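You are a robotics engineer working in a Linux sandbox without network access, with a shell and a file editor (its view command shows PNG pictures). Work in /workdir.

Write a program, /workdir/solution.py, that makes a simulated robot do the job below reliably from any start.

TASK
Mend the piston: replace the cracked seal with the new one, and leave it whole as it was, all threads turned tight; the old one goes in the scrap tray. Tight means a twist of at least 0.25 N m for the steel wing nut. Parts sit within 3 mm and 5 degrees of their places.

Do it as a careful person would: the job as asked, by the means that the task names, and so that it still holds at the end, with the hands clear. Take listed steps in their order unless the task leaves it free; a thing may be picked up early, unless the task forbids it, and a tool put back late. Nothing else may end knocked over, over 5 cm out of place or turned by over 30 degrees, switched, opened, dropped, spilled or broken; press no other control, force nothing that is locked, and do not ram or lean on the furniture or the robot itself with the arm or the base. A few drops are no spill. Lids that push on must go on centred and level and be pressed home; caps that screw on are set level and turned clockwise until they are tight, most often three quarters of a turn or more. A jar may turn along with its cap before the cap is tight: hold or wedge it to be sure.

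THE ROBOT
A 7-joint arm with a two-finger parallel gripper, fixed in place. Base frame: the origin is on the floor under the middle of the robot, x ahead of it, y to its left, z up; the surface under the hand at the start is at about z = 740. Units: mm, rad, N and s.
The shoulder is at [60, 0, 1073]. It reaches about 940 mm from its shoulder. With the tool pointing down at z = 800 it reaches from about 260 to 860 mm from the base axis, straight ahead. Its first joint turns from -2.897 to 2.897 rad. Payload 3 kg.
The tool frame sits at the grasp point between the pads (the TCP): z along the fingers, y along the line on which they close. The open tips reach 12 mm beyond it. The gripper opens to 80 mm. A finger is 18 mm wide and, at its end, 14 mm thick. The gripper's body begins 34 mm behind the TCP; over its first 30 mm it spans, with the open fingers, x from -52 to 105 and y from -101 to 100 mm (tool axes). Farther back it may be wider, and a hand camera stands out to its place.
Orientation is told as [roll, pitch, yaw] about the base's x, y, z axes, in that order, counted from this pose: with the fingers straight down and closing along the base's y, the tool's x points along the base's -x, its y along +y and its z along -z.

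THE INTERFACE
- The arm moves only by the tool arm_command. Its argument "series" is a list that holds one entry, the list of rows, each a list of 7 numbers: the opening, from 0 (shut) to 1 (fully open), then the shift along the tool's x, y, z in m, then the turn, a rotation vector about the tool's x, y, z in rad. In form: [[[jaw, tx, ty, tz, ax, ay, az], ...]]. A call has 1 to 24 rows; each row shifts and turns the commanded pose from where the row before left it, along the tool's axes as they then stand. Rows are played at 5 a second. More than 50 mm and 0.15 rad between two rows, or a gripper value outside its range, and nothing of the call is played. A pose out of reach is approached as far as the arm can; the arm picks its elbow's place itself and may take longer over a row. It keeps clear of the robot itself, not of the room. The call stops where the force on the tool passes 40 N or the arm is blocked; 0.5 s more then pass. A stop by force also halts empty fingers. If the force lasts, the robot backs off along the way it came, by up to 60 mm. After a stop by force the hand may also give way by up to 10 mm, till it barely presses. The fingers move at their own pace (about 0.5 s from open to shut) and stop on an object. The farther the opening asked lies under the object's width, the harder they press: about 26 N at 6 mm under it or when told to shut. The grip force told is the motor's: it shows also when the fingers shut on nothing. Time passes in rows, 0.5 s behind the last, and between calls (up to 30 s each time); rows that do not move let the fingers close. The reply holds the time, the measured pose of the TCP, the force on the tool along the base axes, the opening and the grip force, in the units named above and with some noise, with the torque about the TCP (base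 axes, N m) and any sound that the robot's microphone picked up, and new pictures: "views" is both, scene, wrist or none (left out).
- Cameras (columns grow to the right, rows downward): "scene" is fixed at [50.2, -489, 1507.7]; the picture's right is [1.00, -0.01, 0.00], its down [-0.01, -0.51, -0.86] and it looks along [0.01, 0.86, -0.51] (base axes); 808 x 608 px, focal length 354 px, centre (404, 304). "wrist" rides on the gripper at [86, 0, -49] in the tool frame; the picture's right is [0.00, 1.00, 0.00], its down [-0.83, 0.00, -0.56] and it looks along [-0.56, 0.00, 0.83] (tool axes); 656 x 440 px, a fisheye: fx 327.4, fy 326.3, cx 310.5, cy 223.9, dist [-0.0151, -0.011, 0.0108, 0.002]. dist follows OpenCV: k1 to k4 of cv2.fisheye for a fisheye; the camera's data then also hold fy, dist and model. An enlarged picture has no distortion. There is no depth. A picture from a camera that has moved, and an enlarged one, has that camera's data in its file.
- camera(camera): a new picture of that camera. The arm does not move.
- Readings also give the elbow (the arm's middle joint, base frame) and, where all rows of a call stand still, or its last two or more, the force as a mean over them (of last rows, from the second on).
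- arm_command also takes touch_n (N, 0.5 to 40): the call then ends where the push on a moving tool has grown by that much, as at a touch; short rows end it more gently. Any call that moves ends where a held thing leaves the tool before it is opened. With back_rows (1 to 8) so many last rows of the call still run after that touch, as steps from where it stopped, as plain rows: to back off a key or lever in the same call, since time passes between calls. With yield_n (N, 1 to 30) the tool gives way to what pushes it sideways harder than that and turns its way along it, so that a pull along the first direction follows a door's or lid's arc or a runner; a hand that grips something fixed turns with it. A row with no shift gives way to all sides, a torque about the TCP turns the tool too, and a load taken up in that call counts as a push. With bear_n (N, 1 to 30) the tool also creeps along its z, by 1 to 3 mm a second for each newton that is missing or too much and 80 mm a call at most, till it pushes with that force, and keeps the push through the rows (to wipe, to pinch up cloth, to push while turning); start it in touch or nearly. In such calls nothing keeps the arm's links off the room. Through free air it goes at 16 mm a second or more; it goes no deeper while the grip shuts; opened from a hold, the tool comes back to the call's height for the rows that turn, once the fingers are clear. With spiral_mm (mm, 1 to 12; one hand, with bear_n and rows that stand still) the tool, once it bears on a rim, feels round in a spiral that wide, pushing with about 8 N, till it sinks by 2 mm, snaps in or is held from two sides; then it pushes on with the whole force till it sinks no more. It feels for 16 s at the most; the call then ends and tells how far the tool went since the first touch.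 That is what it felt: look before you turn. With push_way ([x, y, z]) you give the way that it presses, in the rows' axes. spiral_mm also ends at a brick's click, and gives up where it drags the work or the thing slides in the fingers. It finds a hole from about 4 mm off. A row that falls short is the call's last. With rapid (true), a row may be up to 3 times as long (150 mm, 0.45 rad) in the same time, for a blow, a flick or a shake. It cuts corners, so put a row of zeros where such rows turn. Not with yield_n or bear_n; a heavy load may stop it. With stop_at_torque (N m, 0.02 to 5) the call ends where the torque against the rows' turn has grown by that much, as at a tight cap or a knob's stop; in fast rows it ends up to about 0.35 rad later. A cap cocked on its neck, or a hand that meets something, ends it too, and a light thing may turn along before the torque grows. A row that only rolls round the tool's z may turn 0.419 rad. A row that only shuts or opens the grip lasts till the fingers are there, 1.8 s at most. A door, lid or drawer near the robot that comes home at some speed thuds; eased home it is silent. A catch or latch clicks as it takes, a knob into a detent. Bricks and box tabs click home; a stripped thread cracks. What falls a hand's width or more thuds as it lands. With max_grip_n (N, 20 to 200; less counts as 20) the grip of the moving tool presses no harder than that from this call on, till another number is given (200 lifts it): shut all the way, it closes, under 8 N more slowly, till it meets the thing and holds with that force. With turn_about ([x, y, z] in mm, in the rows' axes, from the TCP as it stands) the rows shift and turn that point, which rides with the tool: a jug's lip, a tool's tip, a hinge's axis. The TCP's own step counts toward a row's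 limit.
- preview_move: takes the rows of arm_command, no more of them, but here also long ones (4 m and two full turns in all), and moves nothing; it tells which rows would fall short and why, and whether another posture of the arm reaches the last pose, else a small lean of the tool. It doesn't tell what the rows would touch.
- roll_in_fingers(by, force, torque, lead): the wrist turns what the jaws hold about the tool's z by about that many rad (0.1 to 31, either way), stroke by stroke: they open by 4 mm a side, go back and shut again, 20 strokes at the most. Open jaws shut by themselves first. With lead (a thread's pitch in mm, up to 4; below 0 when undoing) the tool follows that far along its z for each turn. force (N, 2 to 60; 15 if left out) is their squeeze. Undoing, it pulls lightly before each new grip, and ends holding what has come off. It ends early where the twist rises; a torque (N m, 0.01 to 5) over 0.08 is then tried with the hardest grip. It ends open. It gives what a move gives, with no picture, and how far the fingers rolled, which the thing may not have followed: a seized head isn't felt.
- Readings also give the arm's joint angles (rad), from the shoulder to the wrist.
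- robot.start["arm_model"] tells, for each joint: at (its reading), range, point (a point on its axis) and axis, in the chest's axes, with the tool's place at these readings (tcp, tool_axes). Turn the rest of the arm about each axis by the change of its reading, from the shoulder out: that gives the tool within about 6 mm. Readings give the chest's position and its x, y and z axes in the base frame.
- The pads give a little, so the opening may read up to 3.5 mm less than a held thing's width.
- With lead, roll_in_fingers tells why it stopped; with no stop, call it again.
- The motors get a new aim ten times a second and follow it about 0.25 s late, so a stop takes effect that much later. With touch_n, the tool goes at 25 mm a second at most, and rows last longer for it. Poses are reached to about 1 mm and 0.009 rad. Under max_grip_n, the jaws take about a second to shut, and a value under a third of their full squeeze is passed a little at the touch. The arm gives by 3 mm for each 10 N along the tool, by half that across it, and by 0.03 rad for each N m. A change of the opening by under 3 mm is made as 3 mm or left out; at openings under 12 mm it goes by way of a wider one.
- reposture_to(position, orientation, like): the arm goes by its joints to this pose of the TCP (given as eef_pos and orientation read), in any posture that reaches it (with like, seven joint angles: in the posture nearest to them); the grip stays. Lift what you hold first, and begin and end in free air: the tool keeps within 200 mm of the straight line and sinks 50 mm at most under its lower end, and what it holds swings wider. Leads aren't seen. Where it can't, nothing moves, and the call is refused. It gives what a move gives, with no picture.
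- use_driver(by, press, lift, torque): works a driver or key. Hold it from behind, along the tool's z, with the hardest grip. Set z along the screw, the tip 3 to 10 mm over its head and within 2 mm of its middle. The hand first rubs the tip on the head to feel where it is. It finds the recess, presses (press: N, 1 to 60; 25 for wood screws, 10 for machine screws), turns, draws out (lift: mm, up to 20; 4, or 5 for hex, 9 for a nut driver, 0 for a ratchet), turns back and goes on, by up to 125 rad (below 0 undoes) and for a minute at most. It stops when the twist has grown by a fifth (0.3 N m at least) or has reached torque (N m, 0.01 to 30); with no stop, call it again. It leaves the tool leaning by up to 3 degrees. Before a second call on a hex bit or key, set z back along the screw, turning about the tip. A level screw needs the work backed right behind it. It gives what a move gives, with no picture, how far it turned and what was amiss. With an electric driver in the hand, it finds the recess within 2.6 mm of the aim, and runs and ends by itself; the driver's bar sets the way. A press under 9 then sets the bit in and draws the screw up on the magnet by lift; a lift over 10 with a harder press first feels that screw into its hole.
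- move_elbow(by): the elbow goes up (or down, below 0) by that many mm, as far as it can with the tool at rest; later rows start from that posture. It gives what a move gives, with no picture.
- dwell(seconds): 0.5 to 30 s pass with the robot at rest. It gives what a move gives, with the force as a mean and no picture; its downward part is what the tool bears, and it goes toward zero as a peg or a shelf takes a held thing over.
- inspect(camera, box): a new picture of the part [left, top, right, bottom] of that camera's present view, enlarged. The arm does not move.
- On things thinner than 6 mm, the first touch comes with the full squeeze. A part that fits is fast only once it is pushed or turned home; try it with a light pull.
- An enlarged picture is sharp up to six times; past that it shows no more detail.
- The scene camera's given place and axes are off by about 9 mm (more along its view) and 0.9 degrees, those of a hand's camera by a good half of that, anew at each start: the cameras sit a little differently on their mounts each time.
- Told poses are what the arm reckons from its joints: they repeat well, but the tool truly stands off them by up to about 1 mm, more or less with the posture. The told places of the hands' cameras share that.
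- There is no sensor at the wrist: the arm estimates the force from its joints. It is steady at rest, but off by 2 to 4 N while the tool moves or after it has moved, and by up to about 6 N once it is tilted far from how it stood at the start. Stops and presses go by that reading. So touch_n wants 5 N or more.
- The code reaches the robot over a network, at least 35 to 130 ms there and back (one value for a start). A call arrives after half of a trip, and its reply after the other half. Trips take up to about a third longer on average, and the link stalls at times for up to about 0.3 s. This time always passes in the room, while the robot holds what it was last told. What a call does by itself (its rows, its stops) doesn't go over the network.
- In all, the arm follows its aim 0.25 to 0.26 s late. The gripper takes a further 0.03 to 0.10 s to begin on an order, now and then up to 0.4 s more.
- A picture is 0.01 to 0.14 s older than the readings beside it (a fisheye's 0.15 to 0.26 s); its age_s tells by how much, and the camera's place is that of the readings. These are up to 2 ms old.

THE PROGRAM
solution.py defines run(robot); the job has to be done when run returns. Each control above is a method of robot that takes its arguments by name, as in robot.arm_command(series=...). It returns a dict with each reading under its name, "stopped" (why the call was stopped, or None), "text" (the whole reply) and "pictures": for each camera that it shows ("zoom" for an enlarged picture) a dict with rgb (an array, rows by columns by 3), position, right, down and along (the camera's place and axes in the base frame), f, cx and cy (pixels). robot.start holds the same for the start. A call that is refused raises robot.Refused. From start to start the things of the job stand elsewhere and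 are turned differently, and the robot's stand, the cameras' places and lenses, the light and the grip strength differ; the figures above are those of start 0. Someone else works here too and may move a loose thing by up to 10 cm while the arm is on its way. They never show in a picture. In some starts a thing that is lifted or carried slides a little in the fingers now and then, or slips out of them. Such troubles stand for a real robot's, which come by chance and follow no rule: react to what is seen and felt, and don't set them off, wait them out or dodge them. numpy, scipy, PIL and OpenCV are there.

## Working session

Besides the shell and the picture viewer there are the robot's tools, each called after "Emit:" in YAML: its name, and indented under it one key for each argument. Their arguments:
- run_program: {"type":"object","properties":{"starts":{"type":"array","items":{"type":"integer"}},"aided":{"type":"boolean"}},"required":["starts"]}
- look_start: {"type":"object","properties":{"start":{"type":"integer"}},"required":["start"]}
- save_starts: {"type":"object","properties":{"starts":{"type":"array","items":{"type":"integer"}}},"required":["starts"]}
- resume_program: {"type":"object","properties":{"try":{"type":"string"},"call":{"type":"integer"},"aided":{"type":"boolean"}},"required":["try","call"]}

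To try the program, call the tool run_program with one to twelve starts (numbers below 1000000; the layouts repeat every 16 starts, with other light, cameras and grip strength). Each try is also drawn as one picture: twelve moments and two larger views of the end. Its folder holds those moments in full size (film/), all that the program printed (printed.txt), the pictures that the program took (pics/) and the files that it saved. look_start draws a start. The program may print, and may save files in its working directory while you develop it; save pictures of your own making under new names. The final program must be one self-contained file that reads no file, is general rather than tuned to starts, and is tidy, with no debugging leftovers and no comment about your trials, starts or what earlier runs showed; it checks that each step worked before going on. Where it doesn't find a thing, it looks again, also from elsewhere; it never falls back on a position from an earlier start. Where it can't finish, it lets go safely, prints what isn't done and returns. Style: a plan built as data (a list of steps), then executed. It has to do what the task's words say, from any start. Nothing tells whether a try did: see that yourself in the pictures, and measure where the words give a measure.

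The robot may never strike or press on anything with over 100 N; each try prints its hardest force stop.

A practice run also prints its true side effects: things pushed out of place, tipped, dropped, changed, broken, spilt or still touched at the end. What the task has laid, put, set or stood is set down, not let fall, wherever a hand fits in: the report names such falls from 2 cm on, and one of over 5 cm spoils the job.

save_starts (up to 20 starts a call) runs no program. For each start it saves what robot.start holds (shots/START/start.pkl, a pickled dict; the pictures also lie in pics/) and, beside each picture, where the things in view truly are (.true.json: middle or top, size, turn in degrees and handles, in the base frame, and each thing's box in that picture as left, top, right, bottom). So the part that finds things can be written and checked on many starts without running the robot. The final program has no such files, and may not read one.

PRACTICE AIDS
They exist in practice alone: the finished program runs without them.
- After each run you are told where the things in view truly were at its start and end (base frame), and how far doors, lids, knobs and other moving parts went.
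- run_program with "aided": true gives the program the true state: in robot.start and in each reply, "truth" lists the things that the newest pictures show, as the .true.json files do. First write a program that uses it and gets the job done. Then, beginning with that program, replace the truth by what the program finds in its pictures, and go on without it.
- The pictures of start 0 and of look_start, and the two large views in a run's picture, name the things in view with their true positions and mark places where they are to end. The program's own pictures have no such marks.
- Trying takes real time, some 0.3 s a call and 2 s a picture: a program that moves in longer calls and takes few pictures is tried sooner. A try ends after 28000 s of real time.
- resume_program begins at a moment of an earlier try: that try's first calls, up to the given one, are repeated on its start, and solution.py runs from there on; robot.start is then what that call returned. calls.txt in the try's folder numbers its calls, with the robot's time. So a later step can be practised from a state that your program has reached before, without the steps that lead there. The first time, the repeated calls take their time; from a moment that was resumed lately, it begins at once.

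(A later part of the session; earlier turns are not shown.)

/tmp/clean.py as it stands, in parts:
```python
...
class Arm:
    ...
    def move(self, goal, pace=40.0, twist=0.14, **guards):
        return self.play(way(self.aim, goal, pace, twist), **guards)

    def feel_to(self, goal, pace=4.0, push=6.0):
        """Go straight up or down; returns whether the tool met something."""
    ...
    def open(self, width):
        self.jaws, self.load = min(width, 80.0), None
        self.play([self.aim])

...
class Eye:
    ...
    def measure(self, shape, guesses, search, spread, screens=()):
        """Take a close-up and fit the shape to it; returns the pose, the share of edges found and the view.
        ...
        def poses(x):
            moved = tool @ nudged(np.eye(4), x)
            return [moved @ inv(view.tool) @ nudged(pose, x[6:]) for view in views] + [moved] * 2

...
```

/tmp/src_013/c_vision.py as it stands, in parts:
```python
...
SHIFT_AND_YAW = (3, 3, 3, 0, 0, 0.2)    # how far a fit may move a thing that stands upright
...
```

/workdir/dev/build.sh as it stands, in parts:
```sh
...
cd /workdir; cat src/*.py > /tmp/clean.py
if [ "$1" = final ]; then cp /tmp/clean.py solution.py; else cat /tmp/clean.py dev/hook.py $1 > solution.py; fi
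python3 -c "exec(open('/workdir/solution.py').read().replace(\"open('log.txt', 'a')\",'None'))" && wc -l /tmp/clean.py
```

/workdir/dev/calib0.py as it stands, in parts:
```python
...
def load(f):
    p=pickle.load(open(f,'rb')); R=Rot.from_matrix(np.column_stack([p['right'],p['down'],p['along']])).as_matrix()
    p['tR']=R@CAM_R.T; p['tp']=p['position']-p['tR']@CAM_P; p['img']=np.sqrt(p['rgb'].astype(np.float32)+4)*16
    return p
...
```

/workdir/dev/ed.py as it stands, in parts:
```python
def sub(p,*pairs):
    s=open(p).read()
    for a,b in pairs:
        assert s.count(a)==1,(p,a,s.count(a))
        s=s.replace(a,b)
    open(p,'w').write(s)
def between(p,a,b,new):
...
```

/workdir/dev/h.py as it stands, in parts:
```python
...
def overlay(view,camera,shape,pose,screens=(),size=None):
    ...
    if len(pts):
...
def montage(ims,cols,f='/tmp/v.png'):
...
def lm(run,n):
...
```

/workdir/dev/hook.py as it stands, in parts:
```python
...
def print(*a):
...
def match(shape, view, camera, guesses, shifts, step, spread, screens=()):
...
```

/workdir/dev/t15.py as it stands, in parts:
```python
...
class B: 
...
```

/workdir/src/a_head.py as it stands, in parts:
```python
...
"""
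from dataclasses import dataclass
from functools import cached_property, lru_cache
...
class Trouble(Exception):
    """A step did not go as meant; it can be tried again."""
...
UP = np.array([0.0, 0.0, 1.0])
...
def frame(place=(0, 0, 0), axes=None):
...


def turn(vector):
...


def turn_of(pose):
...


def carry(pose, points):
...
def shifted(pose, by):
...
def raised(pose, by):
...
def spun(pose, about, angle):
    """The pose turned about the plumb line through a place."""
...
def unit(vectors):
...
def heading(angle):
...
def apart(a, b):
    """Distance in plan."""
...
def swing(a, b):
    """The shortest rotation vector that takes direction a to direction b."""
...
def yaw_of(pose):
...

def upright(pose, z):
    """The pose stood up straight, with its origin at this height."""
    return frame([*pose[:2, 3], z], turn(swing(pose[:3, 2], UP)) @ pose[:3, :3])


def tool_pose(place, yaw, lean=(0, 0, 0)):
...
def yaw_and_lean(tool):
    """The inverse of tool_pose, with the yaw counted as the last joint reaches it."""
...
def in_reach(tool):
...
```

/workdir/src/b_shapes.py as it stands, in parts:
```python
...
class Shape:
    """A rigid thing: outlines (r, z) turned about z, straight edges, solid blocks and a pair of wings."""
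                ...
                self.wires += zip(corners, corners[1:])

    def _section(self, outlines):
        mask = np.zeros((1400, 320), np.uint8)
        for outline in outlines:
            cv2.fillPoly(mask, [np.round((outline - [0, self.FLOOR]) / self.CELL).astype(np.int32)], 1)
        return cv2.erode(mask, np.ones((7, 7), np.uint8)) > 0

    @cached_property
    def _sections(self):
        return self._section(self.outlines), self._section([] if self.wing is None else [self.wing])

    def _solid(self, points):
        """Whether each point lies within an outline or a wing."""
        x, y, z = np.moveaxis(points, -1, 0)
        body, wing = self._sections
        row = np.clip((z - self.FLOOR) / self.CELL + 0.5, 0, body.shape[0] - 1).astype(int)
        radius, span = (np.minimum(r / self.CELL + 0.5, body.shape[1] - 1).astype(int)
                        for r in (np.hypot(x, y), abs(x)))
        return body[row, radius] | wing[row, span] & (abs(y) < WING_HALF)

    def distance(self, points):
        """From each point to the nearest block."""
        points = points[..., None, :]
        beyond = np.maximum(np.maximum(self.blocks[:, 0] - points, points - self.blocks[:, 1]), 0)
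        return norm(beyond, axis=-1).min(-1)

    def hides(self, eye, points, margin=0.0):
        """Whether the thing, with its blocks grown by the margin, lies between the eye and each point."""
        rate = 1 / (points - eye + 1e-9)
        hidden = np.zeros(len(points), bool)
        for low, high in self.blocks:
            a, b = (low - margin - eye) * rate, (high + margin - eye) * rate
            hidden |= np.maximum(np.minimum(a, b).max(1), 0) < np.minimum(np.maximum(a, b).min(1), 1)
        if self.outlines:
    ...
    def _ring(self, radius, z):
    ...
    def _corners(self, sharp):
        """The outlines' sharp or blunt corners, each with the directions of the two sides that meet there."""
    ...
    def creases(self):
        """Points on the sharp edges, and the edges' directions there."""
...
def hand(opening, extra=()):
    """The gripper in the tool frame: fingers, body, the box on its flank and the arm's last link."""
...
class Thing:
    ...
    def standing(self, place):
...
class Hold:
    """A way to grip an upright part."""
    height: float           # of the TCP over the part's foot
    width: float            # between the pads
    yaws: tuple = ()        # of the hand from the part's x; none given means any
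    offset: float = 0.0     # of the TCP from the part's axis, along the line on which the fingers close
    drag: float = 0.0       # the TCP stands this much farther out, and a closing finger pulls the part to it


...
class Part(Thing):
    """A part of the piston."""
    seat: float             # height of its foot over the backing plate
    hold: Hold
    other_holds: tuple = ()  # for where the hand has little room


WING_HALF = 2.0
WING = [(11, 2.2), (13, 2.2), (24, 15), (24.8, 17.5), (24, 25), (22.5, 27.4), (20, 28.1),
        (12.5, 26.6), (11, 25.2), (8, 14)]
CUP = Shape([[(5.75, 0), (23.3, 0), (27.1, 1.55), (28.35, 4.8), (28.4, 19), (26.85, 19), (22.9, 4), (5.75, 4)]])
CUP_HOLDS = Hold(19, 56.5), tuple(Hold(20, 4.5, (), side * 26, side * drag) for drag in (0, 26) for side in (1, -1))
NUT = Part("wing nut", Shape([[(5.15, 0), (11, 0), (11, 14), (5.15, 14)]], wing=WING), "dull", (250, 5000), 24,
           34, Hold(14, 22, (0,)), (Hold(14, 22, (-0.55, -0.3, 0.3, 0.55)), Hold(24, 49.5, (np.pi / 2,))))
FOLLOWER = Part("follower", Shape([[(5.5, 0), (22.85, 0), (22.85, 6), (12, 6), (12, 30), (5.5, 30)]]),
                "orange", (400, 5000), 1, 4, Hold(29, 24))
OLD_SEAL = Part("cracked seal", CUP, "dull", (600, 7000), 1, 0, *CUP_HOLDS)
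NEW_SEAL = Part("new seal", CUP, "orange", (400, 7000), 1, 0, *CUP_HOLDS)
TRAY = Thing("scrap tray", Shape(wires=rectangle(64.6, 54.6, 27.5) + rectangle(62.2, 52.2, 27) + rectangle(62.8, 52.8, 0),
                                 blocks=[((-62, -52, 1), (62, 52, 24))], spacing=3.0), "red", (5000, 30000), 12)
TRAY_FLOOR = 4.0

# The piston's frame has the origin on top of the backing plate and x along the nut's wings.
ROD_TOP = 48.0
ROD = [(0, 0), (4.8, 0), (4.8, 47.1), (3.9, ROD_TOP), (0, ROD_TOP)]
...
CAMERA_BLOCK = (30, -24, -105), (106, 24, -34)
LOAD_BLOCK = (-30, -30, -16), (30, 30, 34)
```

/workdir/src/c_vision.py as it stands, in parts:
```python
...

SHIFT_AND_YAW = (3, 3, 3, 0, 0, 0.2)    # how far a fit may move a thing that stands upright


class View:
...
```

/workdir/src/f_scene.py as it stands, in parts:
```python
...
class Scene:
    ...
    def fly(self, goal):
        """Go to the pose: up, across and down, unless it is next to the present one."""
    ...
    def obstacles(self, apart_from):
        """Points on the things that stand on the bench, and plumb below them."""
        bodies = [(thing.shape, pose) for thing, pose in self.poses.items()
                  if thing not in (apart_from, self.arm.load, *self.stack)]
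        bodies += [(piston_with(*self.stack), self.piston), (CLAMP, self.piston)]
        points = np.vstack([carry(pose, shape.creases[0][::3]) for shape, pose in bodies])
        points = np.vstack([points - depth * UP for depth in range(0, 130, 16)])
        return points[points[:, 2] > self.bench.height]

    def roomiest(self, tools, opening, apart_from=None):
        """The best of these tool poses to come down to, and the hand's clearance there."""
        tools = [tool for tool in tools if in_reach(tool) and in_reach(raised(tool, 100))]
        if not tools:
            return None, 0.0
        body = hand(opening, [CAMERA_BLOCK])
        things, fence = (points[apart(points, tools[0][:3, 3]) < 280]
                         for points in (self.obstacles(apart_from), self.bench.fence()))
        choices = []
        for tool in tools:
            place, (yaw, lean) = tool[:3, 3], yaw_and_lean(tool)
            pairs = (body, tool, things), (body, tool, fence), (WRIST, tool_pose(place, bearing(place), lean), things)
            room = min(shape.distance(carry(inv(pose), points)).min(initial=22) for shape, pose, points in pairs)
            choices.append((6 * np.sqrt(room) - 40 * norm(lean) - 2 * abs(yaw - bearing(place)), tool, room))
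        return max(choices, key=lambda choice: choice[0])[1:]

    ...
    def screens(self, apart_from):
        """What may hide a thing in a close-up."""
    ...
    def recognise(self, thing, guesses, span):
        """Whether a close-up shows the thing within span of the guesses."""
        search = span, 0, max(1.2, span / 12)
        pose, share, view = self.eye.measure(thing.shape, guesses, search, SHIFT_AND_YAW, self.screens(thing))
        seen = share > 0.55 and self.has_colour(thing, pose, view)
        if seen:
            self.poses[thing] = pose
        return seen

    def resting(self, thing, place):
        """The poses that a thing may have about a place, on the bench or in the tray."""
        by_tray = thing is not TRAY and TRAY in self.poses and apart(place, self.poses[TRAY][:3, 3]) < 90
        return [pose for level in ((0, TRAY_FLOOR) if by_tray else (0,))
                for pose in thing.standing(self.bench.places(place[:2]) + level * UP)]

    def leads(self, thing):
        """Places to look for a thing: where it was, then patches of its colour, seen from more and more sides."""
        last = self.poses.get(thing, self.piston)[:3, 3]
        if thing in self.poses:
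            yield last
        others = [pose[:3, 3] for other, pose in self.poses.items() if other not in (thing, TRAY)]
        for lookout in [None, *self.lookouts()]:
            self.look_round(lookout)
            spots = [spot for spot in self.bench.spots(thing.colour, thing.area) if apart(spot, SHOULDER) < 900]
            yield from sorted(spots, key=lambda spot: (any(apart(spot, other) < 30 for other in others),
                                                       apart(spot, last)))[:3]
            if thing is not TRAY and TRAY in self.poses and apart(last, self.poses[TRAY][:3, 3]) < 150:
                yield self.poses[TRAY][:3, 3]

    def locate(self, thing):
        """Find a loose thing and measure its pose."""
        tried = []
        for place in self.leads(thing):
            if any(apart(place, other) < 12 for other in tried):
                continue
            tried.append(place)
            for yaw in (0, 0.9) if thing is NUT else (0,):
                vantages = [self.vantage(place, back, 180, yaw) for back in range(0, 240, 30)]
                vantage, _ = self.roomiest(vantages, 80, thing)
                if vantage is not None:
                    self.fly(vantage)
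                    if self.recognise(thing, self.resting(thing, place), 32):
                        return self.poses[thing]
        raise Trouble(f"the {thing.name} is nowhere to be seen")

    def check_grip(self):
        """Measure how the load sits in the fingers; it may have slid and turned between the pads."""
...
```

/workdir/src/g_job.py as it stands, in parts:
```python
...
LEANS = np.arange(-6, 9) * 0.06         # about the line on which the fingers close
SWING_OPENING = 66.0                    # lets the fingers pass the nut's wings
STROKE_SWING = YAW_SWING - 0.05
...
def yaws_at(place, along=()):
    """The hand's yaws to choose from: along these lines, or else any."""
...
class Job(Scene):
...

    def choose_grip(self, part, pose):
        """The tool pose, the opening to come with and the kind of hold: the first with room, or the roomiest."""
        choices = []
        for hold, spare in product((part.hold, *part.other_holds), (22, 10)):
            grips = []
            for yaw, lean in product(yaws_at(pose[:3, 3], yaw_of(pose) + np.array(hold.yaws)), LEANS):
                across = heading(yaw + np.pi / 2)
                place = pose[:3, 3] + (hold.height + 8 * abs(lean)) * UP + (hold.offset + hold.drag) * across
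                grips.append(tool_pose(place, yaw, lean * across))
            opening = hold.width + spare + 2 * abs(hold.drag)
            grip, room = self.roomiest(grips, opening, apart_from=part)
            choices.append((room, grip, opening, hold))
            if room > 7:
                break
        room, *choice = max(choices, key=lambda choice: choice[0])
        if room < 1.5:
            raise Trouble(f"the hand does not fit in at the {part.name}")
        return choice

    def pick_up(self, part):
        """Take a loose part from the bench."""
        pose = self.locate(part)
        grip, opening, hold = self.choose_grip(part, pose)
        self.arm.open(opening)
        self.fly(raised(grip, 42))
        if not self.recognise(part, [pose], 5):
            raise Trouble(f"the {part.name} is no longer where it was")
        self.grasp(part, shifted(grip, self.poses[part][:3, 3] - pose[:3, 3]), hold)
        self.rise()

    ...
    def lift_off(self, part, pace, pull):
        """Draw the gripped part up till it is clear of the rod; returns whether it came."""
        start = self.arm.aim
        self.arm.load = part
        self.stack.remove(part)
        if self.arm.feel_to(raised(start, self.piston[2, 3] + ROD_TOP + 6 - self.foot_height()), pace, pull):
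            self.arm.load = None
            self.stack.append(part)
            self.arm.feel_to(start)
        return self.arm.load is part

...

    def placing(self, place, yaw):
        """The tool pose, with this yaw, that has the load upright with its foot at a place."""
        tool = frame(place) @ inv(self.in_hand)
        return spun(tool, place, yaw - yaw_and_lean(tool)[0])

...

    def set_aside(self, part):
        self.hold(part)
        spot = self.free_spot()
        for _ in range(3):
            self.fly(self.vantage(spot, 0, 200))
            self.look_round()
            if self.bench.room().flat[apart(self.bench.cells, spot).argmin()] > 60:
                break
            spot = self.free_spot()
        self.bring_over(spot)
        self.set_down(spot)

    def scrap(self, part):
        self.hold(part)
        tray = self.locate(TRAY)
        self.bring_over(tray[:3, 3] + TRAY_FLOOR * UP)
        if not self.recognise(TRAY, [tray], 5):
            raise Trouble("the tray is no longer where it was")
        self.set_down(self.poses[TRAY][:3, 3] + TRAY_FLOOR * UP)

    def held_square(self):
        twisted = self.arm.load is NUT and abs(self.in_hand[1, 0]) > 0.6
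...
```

View /tmp/v.png

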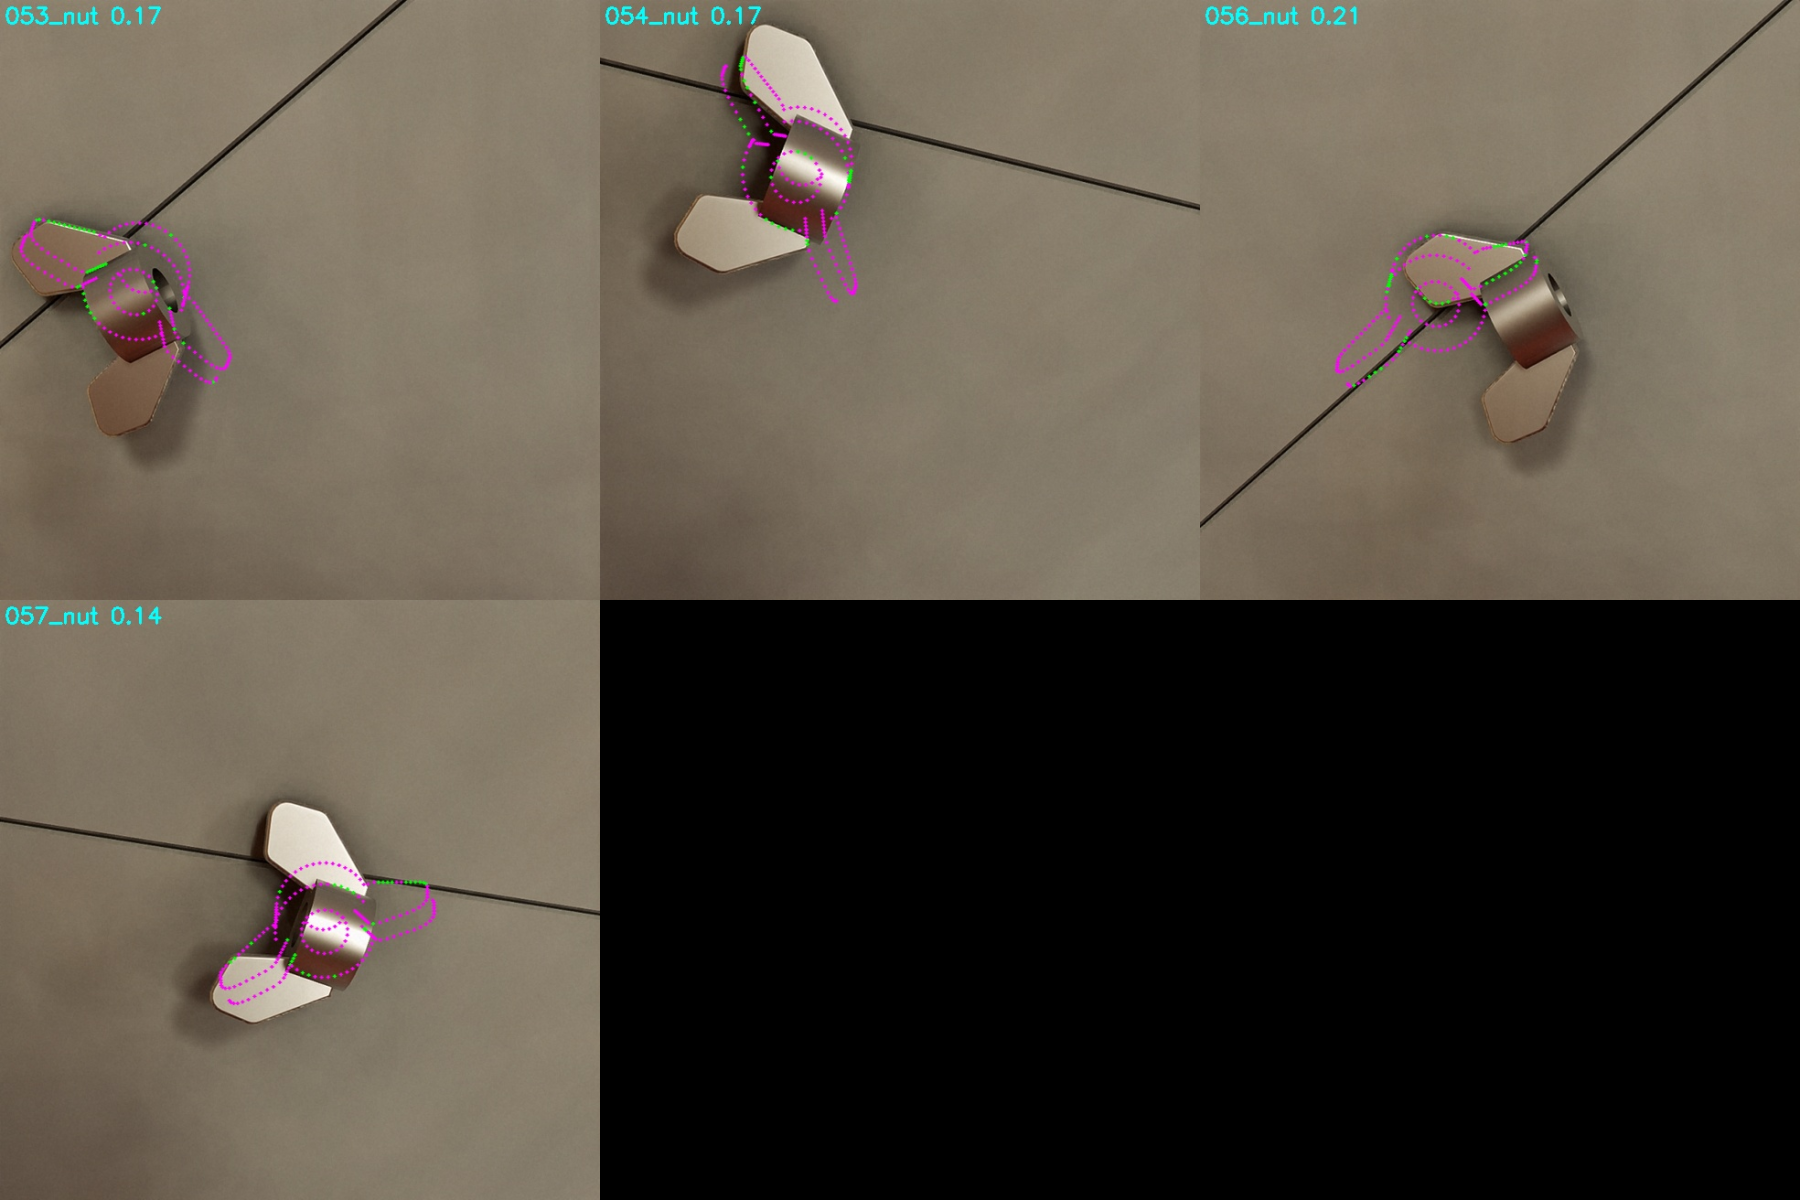

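```bash
cd /workdir; cp -r src /tmp/src_017; python3 - <<'E'
exec(open('dev/ed.py').read())
sub('src/b_shapes.py',
('''    @cached_property
    def ball(self):
        """The middle and the radius of a ball that holds the thing."""
        points = self.creases[0]
        middle = (points.min(0) + points.max(0)) / 2
        return middle, norm(points - middle, axis=1).max()
''','''    @cached_property
    def skin(self):
        """Points on all edges, sharp or blunt."""
        return np.vstack([self.creases[0], *(self._ring(*corner)[0] for corner, _, _ in self._corners(sharp=False))])

    @cached_property
    def ball(self):
        """The middle and the radius of a ball that holds the thing."""
        middle = (self.skin.min(0) + self.skin.max(0)) / 2
        return middle, norm(self.skin - middle, axis=1).max()

    def lowest(self, pose):
        return carry(pose, self.skin)[:, 2].min()

    def stood_on(self, place, axes):
        """The pose with these axes in which the thing rests on a place, with its middle over it."""
        pose = frame(axes=axes)
        return shifted(pose, place - [*carry(pose, self.ball[0])[:2], self.lowest(pose)])
'''),
('''    """A way to grip an upright part."""
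    height: float           # of the TCP over the part's foot
''','''    """A way to grip a part."""
    height: float           # of the TCP along the part's axis
'''),
('''    hold: Hold
    other_holds: tuple = ()  # for where the hand has little room
''','''    hold: Hold
    other_holds: tuple      # for where the hand has little room
    side_hold: Hold         # for when it has fallen over
    falls: tuple            # how it may then lie: its tilt about x, and its roll about its axis

    def lying(self, place):
        return [self.shape.stood_on(place, turn(yaw * UP) @ turn([tilt, 0, 0]) @ turn(roll * UP))
                for tilt, roll in self.falls for yaw in np.arange(36 if tilt < 3 else 1) * np.pi / 18]
'''))
between('src/b_shapes.py','CUP_HOLDS =','TRAY = Thing','''NUT = Part("wing nut", Shape([[(5.15, 0), (11, 0), (11, 14), (5.15, 14)]], wing=WING), "dull", (250, 5000), 24,
           seat=34, hold=Hold(14, 22, (0,)),
           other_holds=(Hold(14, 22, (-0.55, -0.3, 0.3, 0.55)), Hold(24, 49, (np.pi / 2,))),
           side_hold=Hold(20, 48, (np.pi / 2,)), falls=((1.57, 0), (1.57, -0.3), (1.57, 0.3), (2.15, 0)))
FOLLOWER = Part("follower", Shape([[(5.5, 0), (22.85, 0), (22.85, 6), (12, 6), (12, 30), (5.5, 30)]]),
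                "orange", (400, 5000), 1, seat=4, hold=Hold(29, 24), other_holds=(),
                side_hold=Hold(22, 24, (np.pi / 2,)), falls=((2.0, 0), (np.pi, 0)))
OLD_SEAL = Part("cracked seal", CUP, "dull", (600, 7000), 1, seat=0, hold=Hold(19, 56.5),
                other_holds=tuple(Hold(20, 4.5, (), 26 * side, drag * side) for drag in (0, 26) for side in (1, -1)),
                side_hold=Hold(9, 56.5, (np.pi / 2,)), falls=((1.57, 0), (np.pi, 0)))
NEW_SEAL = replace(OLD_SEAL, name="new seal", colour="orange", area=(400, 7000))
''')
sub('src/b_shapes.py',('''LOAD_BLOCK =''','''OVERHANGS = np.array([(106, 0, -34), (-52, 0, -38), (0, 101, -34), (0, -101, -34)])     # first to meet the bench
LOAD_BLOCK ='''))
sub('src/a_head.py',('import dataclass','import dataclass, replace'),
('''def upright(pose, z):
    """The pose stood up straight, with its origin at this height."""
    return frame([*pose[:2, 3], z], turn(swing(pose[:3, 2], UP)) @ pose[:3, :3])
''','''def fallen(pose):
    return pose[2, 2] < 0.7
'''))
sub('src/c_vision.py',('''SHIFT_AND_YAW = (3, 3, 3, 0, 0, 0.2)    # how far a fit may move a thing that stands upright
''','''SHIFT_AND_YAW = (3, 3, 3, 0, 0, 0.2)            # how far a fit may move a thing that stands upright
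SHIFT_AND_TURN = (3, 3, 3, 0.1, 0.1, 0.2)       # and one that has fallen over
'''))
sub('src/f_scene.py',
('''carry(pose, shape.creases[0][::3])''','''carry(pose, shape.skin[::3])'''),
('''        tools = [tool for tool in tools if in_reach(tool) and in_reach(raised(tool, 100))]
''','''        tools = [tool for tool in tools if in_reach(tool) and in_reach(raised(tool, 100))
                 and carry(tool, OVERHANGS)[:, 2].min() > self.bench.height + 5]
'''),
('''        search = span, 0, max(1.2, span / 12)
        pose, share, view = self.eye.measure(thing.shape, guesses, search, SHIFT_AND_YAW, self.screens(thing))
''','''        search, spread = (span, 0, max(1.2, span / 12)), SHIFT_AND_TURN if fallen(guesses[0]) else SHIFT_AND_YAW
        pose, share, view = self.eye.measure(thing.shape, guesses, search, spread, self.screens(thing))
'''))
between('src/f_scene.py','    def resting(','    def leads(','''    def resting(self, thing, place):
        """The poses that a thing may have about a place, on the bench or in the tray: upright, then fallen."""
        place = self.bench.places(place[:2])
        if thing is TRAY:
            return [thing.standing(place)]
        by_tray = TRAY in self.poses and apart(place, self.poses[TRAY][:3, 3]) < 90
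        places = [place, place + TRAY_FLOOR * UP] if by_tray else [place]
        return [[pose for place in places for pose in poses(place)] for poses in (thing.standing, thing.lying)]

''')
sub('src/f_scene.py',('''                    if self.recognise(thing, self.resting(thing, place), 32):''','''                    if any(self.recognise(thing, guesses, 32) for guesses in self.resting(thing, place)):'''))
between('src/g_job.py','    def choose_grip(','    def pick_up(','''    def grips(self, pose, hold, leans):
        """The tool poses for a hold; on a fallen part the hand leans toward the part's top."""
        along = () if pose[2, 2] < -0.9 else yaw_of(pose) + np.array(hold.yaws)
        for yaw, lean in product(yaws_at(pose[:3, 3], along), leans):
            across = heading(yaw + np.pi / 2)
            place = carry(pose, hold.height * UP) + (hold.offset + hold.drag) * across
            place[2] = max(place[2], self.bench.height + 13 + 6 * abs(lean))
            grip = tool_pose(place, yaw, lean * across)
            if grip[:2, 2] @ pose[:2, 2] < 0.1:
                yield grip

    def choose_grip(self, part, pose):
        """The tool pose, the opening to come with and the kind of hold: the first with room, or the roomiest."""
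        if fallen(pose):
            options = product([part.side_hold], [16], ([-0.38], [0.5], [-0.2, 0.25], [0]))
        else:
            options = product((part.hold, *part.other_holds), (22, 10), [LEANS])
        choices = []
        for hold, spare, leans in options:
            opening = hold.width + spare + 2 * abs(hold.drag)
            grip, room = self.roomiest(self.grips(pose, hold, leans), opening, apart_from=part)
            choices.append((room, grip, opening, hold))
            if room > 7:
                break
        room, *choice = max(choices, key=lambda choice: choice[0])
        if room < 1.5:
            raise Trouble(f"the hand does not fit in at the {part.name}")
        return choice

''')
between('src/g_job.py','    def placing(','    def set_aside(','''    def placing(self, place, yaw, tip=0.0):
        """The tool pose, with this yaw, that stands the load on a place: upright, or tipped to lessen the lean."""
        lean = yaw_and_lean(inv(self.in_hand))[1]
        tool = self.arm.load.shape.stood_on(place, turn(-tip * unit(lean))) @ inv(self.in_hand)
        return spun(tool, place, yaw - yaw_and_lean(tool)[0])

    def foot_height(self):
        return self.arm.load.shape.lowest(self.arm.tool @ self.in_hand)

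    def bring_over(self, place):
        """Bring the load over a place, as upright as the hand's room allows; returns how far it is tipped."""
        lean = norm(yaw_and_lean(inv(self.in_hand))[1])
        for tip in np.arange(max(lean - MOST_LEAN, 0), lean + 0.01, 0.06):
            goals = [self.placing(place, yaw, tip) for yaw in yaws_at(place)]
            goal, room = self.roomiest(goals, self.arm.opening + 10)
            if room > 2:
                self.fly(raised(goal, 40))
                self.check_grip()
                return tip
        raise Trouble(f"the hand does not fit in where the {self.arm.load.name} is to go")

    def set_down(self, place, tip):
        """Lower the load onto the place below it and let go; if it is tipped, it settles on its foot."""
        part = self.arm.load
        goal = self.placing(place, yaw_and_lean(self.arm.aim)[0], tip)
        if norm(turn_of(inv(self.arm.aim) @ goal)) > 0.1:
            raise Trouble(f"the {part.name} has turned in the fingers")
        self.arm.feel_to(raised(goal, -6))
        if abs(self.foot_height() - place[2]) > 3:
            raise Trouble(f"the {part.name} did not come down where it should")
        self.poses[part] = frame(place)
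        self.arm.open(self.arm.opening + 10)
        self.arm.move(raised(self.arm.aim, 45), pace=12)
        if not self.recognise(part, part.standing(place), 6 + 12 * tip):
            raise Trouble(f"the {part.name} does not stand where it was put")

''')
sub('src/g_job.py',
('''        self.bring_over(spot)
        self.set_down(spot)
''','''        self.set_down(spot, self.bring_over(spot))

    def hold_square(self, part):
        """Have the part straight between the fingers, if need be by setting it down and taking it again."""
        self.hold(part)
        twisted = part is NUT and abs(self.in_hand[1, 0]) > 0.6
        if twisted or abs(self.in_hand[1, 3]) > 5 or self.in_hand[2, 2] > -np.cos(0.14):
            self.set_aside(part)
            self.hold(part)
'''),
('''        self.hold(part)
        tray = self.locate(TRAY)
        self.bring_over(''','''        self.hold_square(part)
        tray = self.locate(TRAY)
        tip = self.bring_over('''),
('''+ TRAY_FLOOR * UP)

    def held_square(self):
        twisted = self.arm.load is NUT and abs(self.in_hand[1, 0]) > 0.6
        return abs(self.in_hand[1, 3]) < 5 and norm(self.in_hand[:2, 2]) < 0.14 and not twisted
''','''+ TRAY_FLOOR * UP, tip)
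'''),
('''        self.hold(part)
        if not self.held_square():
            self.set_aside(part)
            self.hold(part)
        top =''','''        self.hold_square(part)
        top ='''),
('''SWING_OPENING = 66.0 ''','''MOST_LEAN = 0.95                        # when a fallen part is stood up
SWING_OPENING = 66.0 '''),
('''        start = self.arm.aim
        self.arm.load = part
''','''        start, self.arm.load = self.arm.aim, part
'''))
sub('src/h_plan.py',('goes=6','goes=8'))
sub('dev/hook.py',('goes=6','goes=8'))
E
cat > dev/t17.py <<'E'
exec(open('/workdir/dev/h.py').read())
ims=[]
for n in (53,54,56,57):
    d=lm('017_start10',n); v=d['view']; place=d['guesses'][0][:3,3]
    t=time.time(); g=NUT.lying(place)
    pose,share=match(NUT.shape,v,d['camera'],g,(32,32,0),32/12,SHIFT_AND_TURN,[(hand(d['opening']),v.tool)])
    print(n,pose[:3,3],pose[:3,2],pose[:3,0],share,time.time()-t); ims.append(overlay(v,d['camera'],NUT.shape,pose,size=600))
montage(ims,2)
E
python3 dev/t17.py; python3 dev/t15.py
```

```text
53 [642.63  35.84 751.03] [0.65 0.75 0.12] [-0.72  0.57  0.39] 0.32038834951456313 2.0332417488098145
54 [671.15  22.18 750.7 ] [-0.55  0.83 -0.01] [-0.69 -0.45  0.57] 0.3961352657004831 2.265376091003418
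56 [664.49  34.47 748.32] [ 0.55 -0.83  0.01] [0.81 0.54 0.23] 0.6930232558139535 2.163987398147583
57 [664.11  34.51 747.87] [ 0.57 -0.82  0.01] [0.81 0.56 0.16] 0.6523809523809524 2.0064902305603027
13 [ 821.   -293.82  760.  ] 2.94 [-0.1  -0.15  0.  ] 78.5 Hold(height=20, width=4.5, yaws=(), offset=26, drag=26) 10.134009005449062 0.3375213146209717
10 [597. 223. 759.] 0.0 [ 0.05 -0.11  0.  ] 78.5 Hold(height=19, width=56.5, yaws=(), offset=0.0, drag=0.0) 21.8501186879716 0.1776103973388672
15 [836. 238. 759.] 0.0 [ 0.05 -0.17  0.  ] 78.5 Hold(height=19, width=56.5, yaws=(), offset=0.0, drag=0.0) 22.0 0.05322265625
6 [846. 131. 759.] -0.0 [ 0.01 -0.06  0.  ] 78.5 Hold(height=19, width=56.5, yaws=(), offset=0.0, drag=0.0) 22.0 0.07675004005432129
12 [811. 248. 759.] 0.0 [ 0.02 -0.06  0.  ] 78.5 Hold(height=19, width=56.5, yaws=(), offset=0.0, drag=0.0) 22.0 0.08140158653259277
13b the hand does not fit in at the new seal
13c [ 851.99 -303.81  760.  ] 2.94 [-0.23 -0.35  0.  ] 78.5 Hold(height=20, width=4.5, yaws=(), offset=26, drag=26) 13.952205499612091 0.16084623336791992
```

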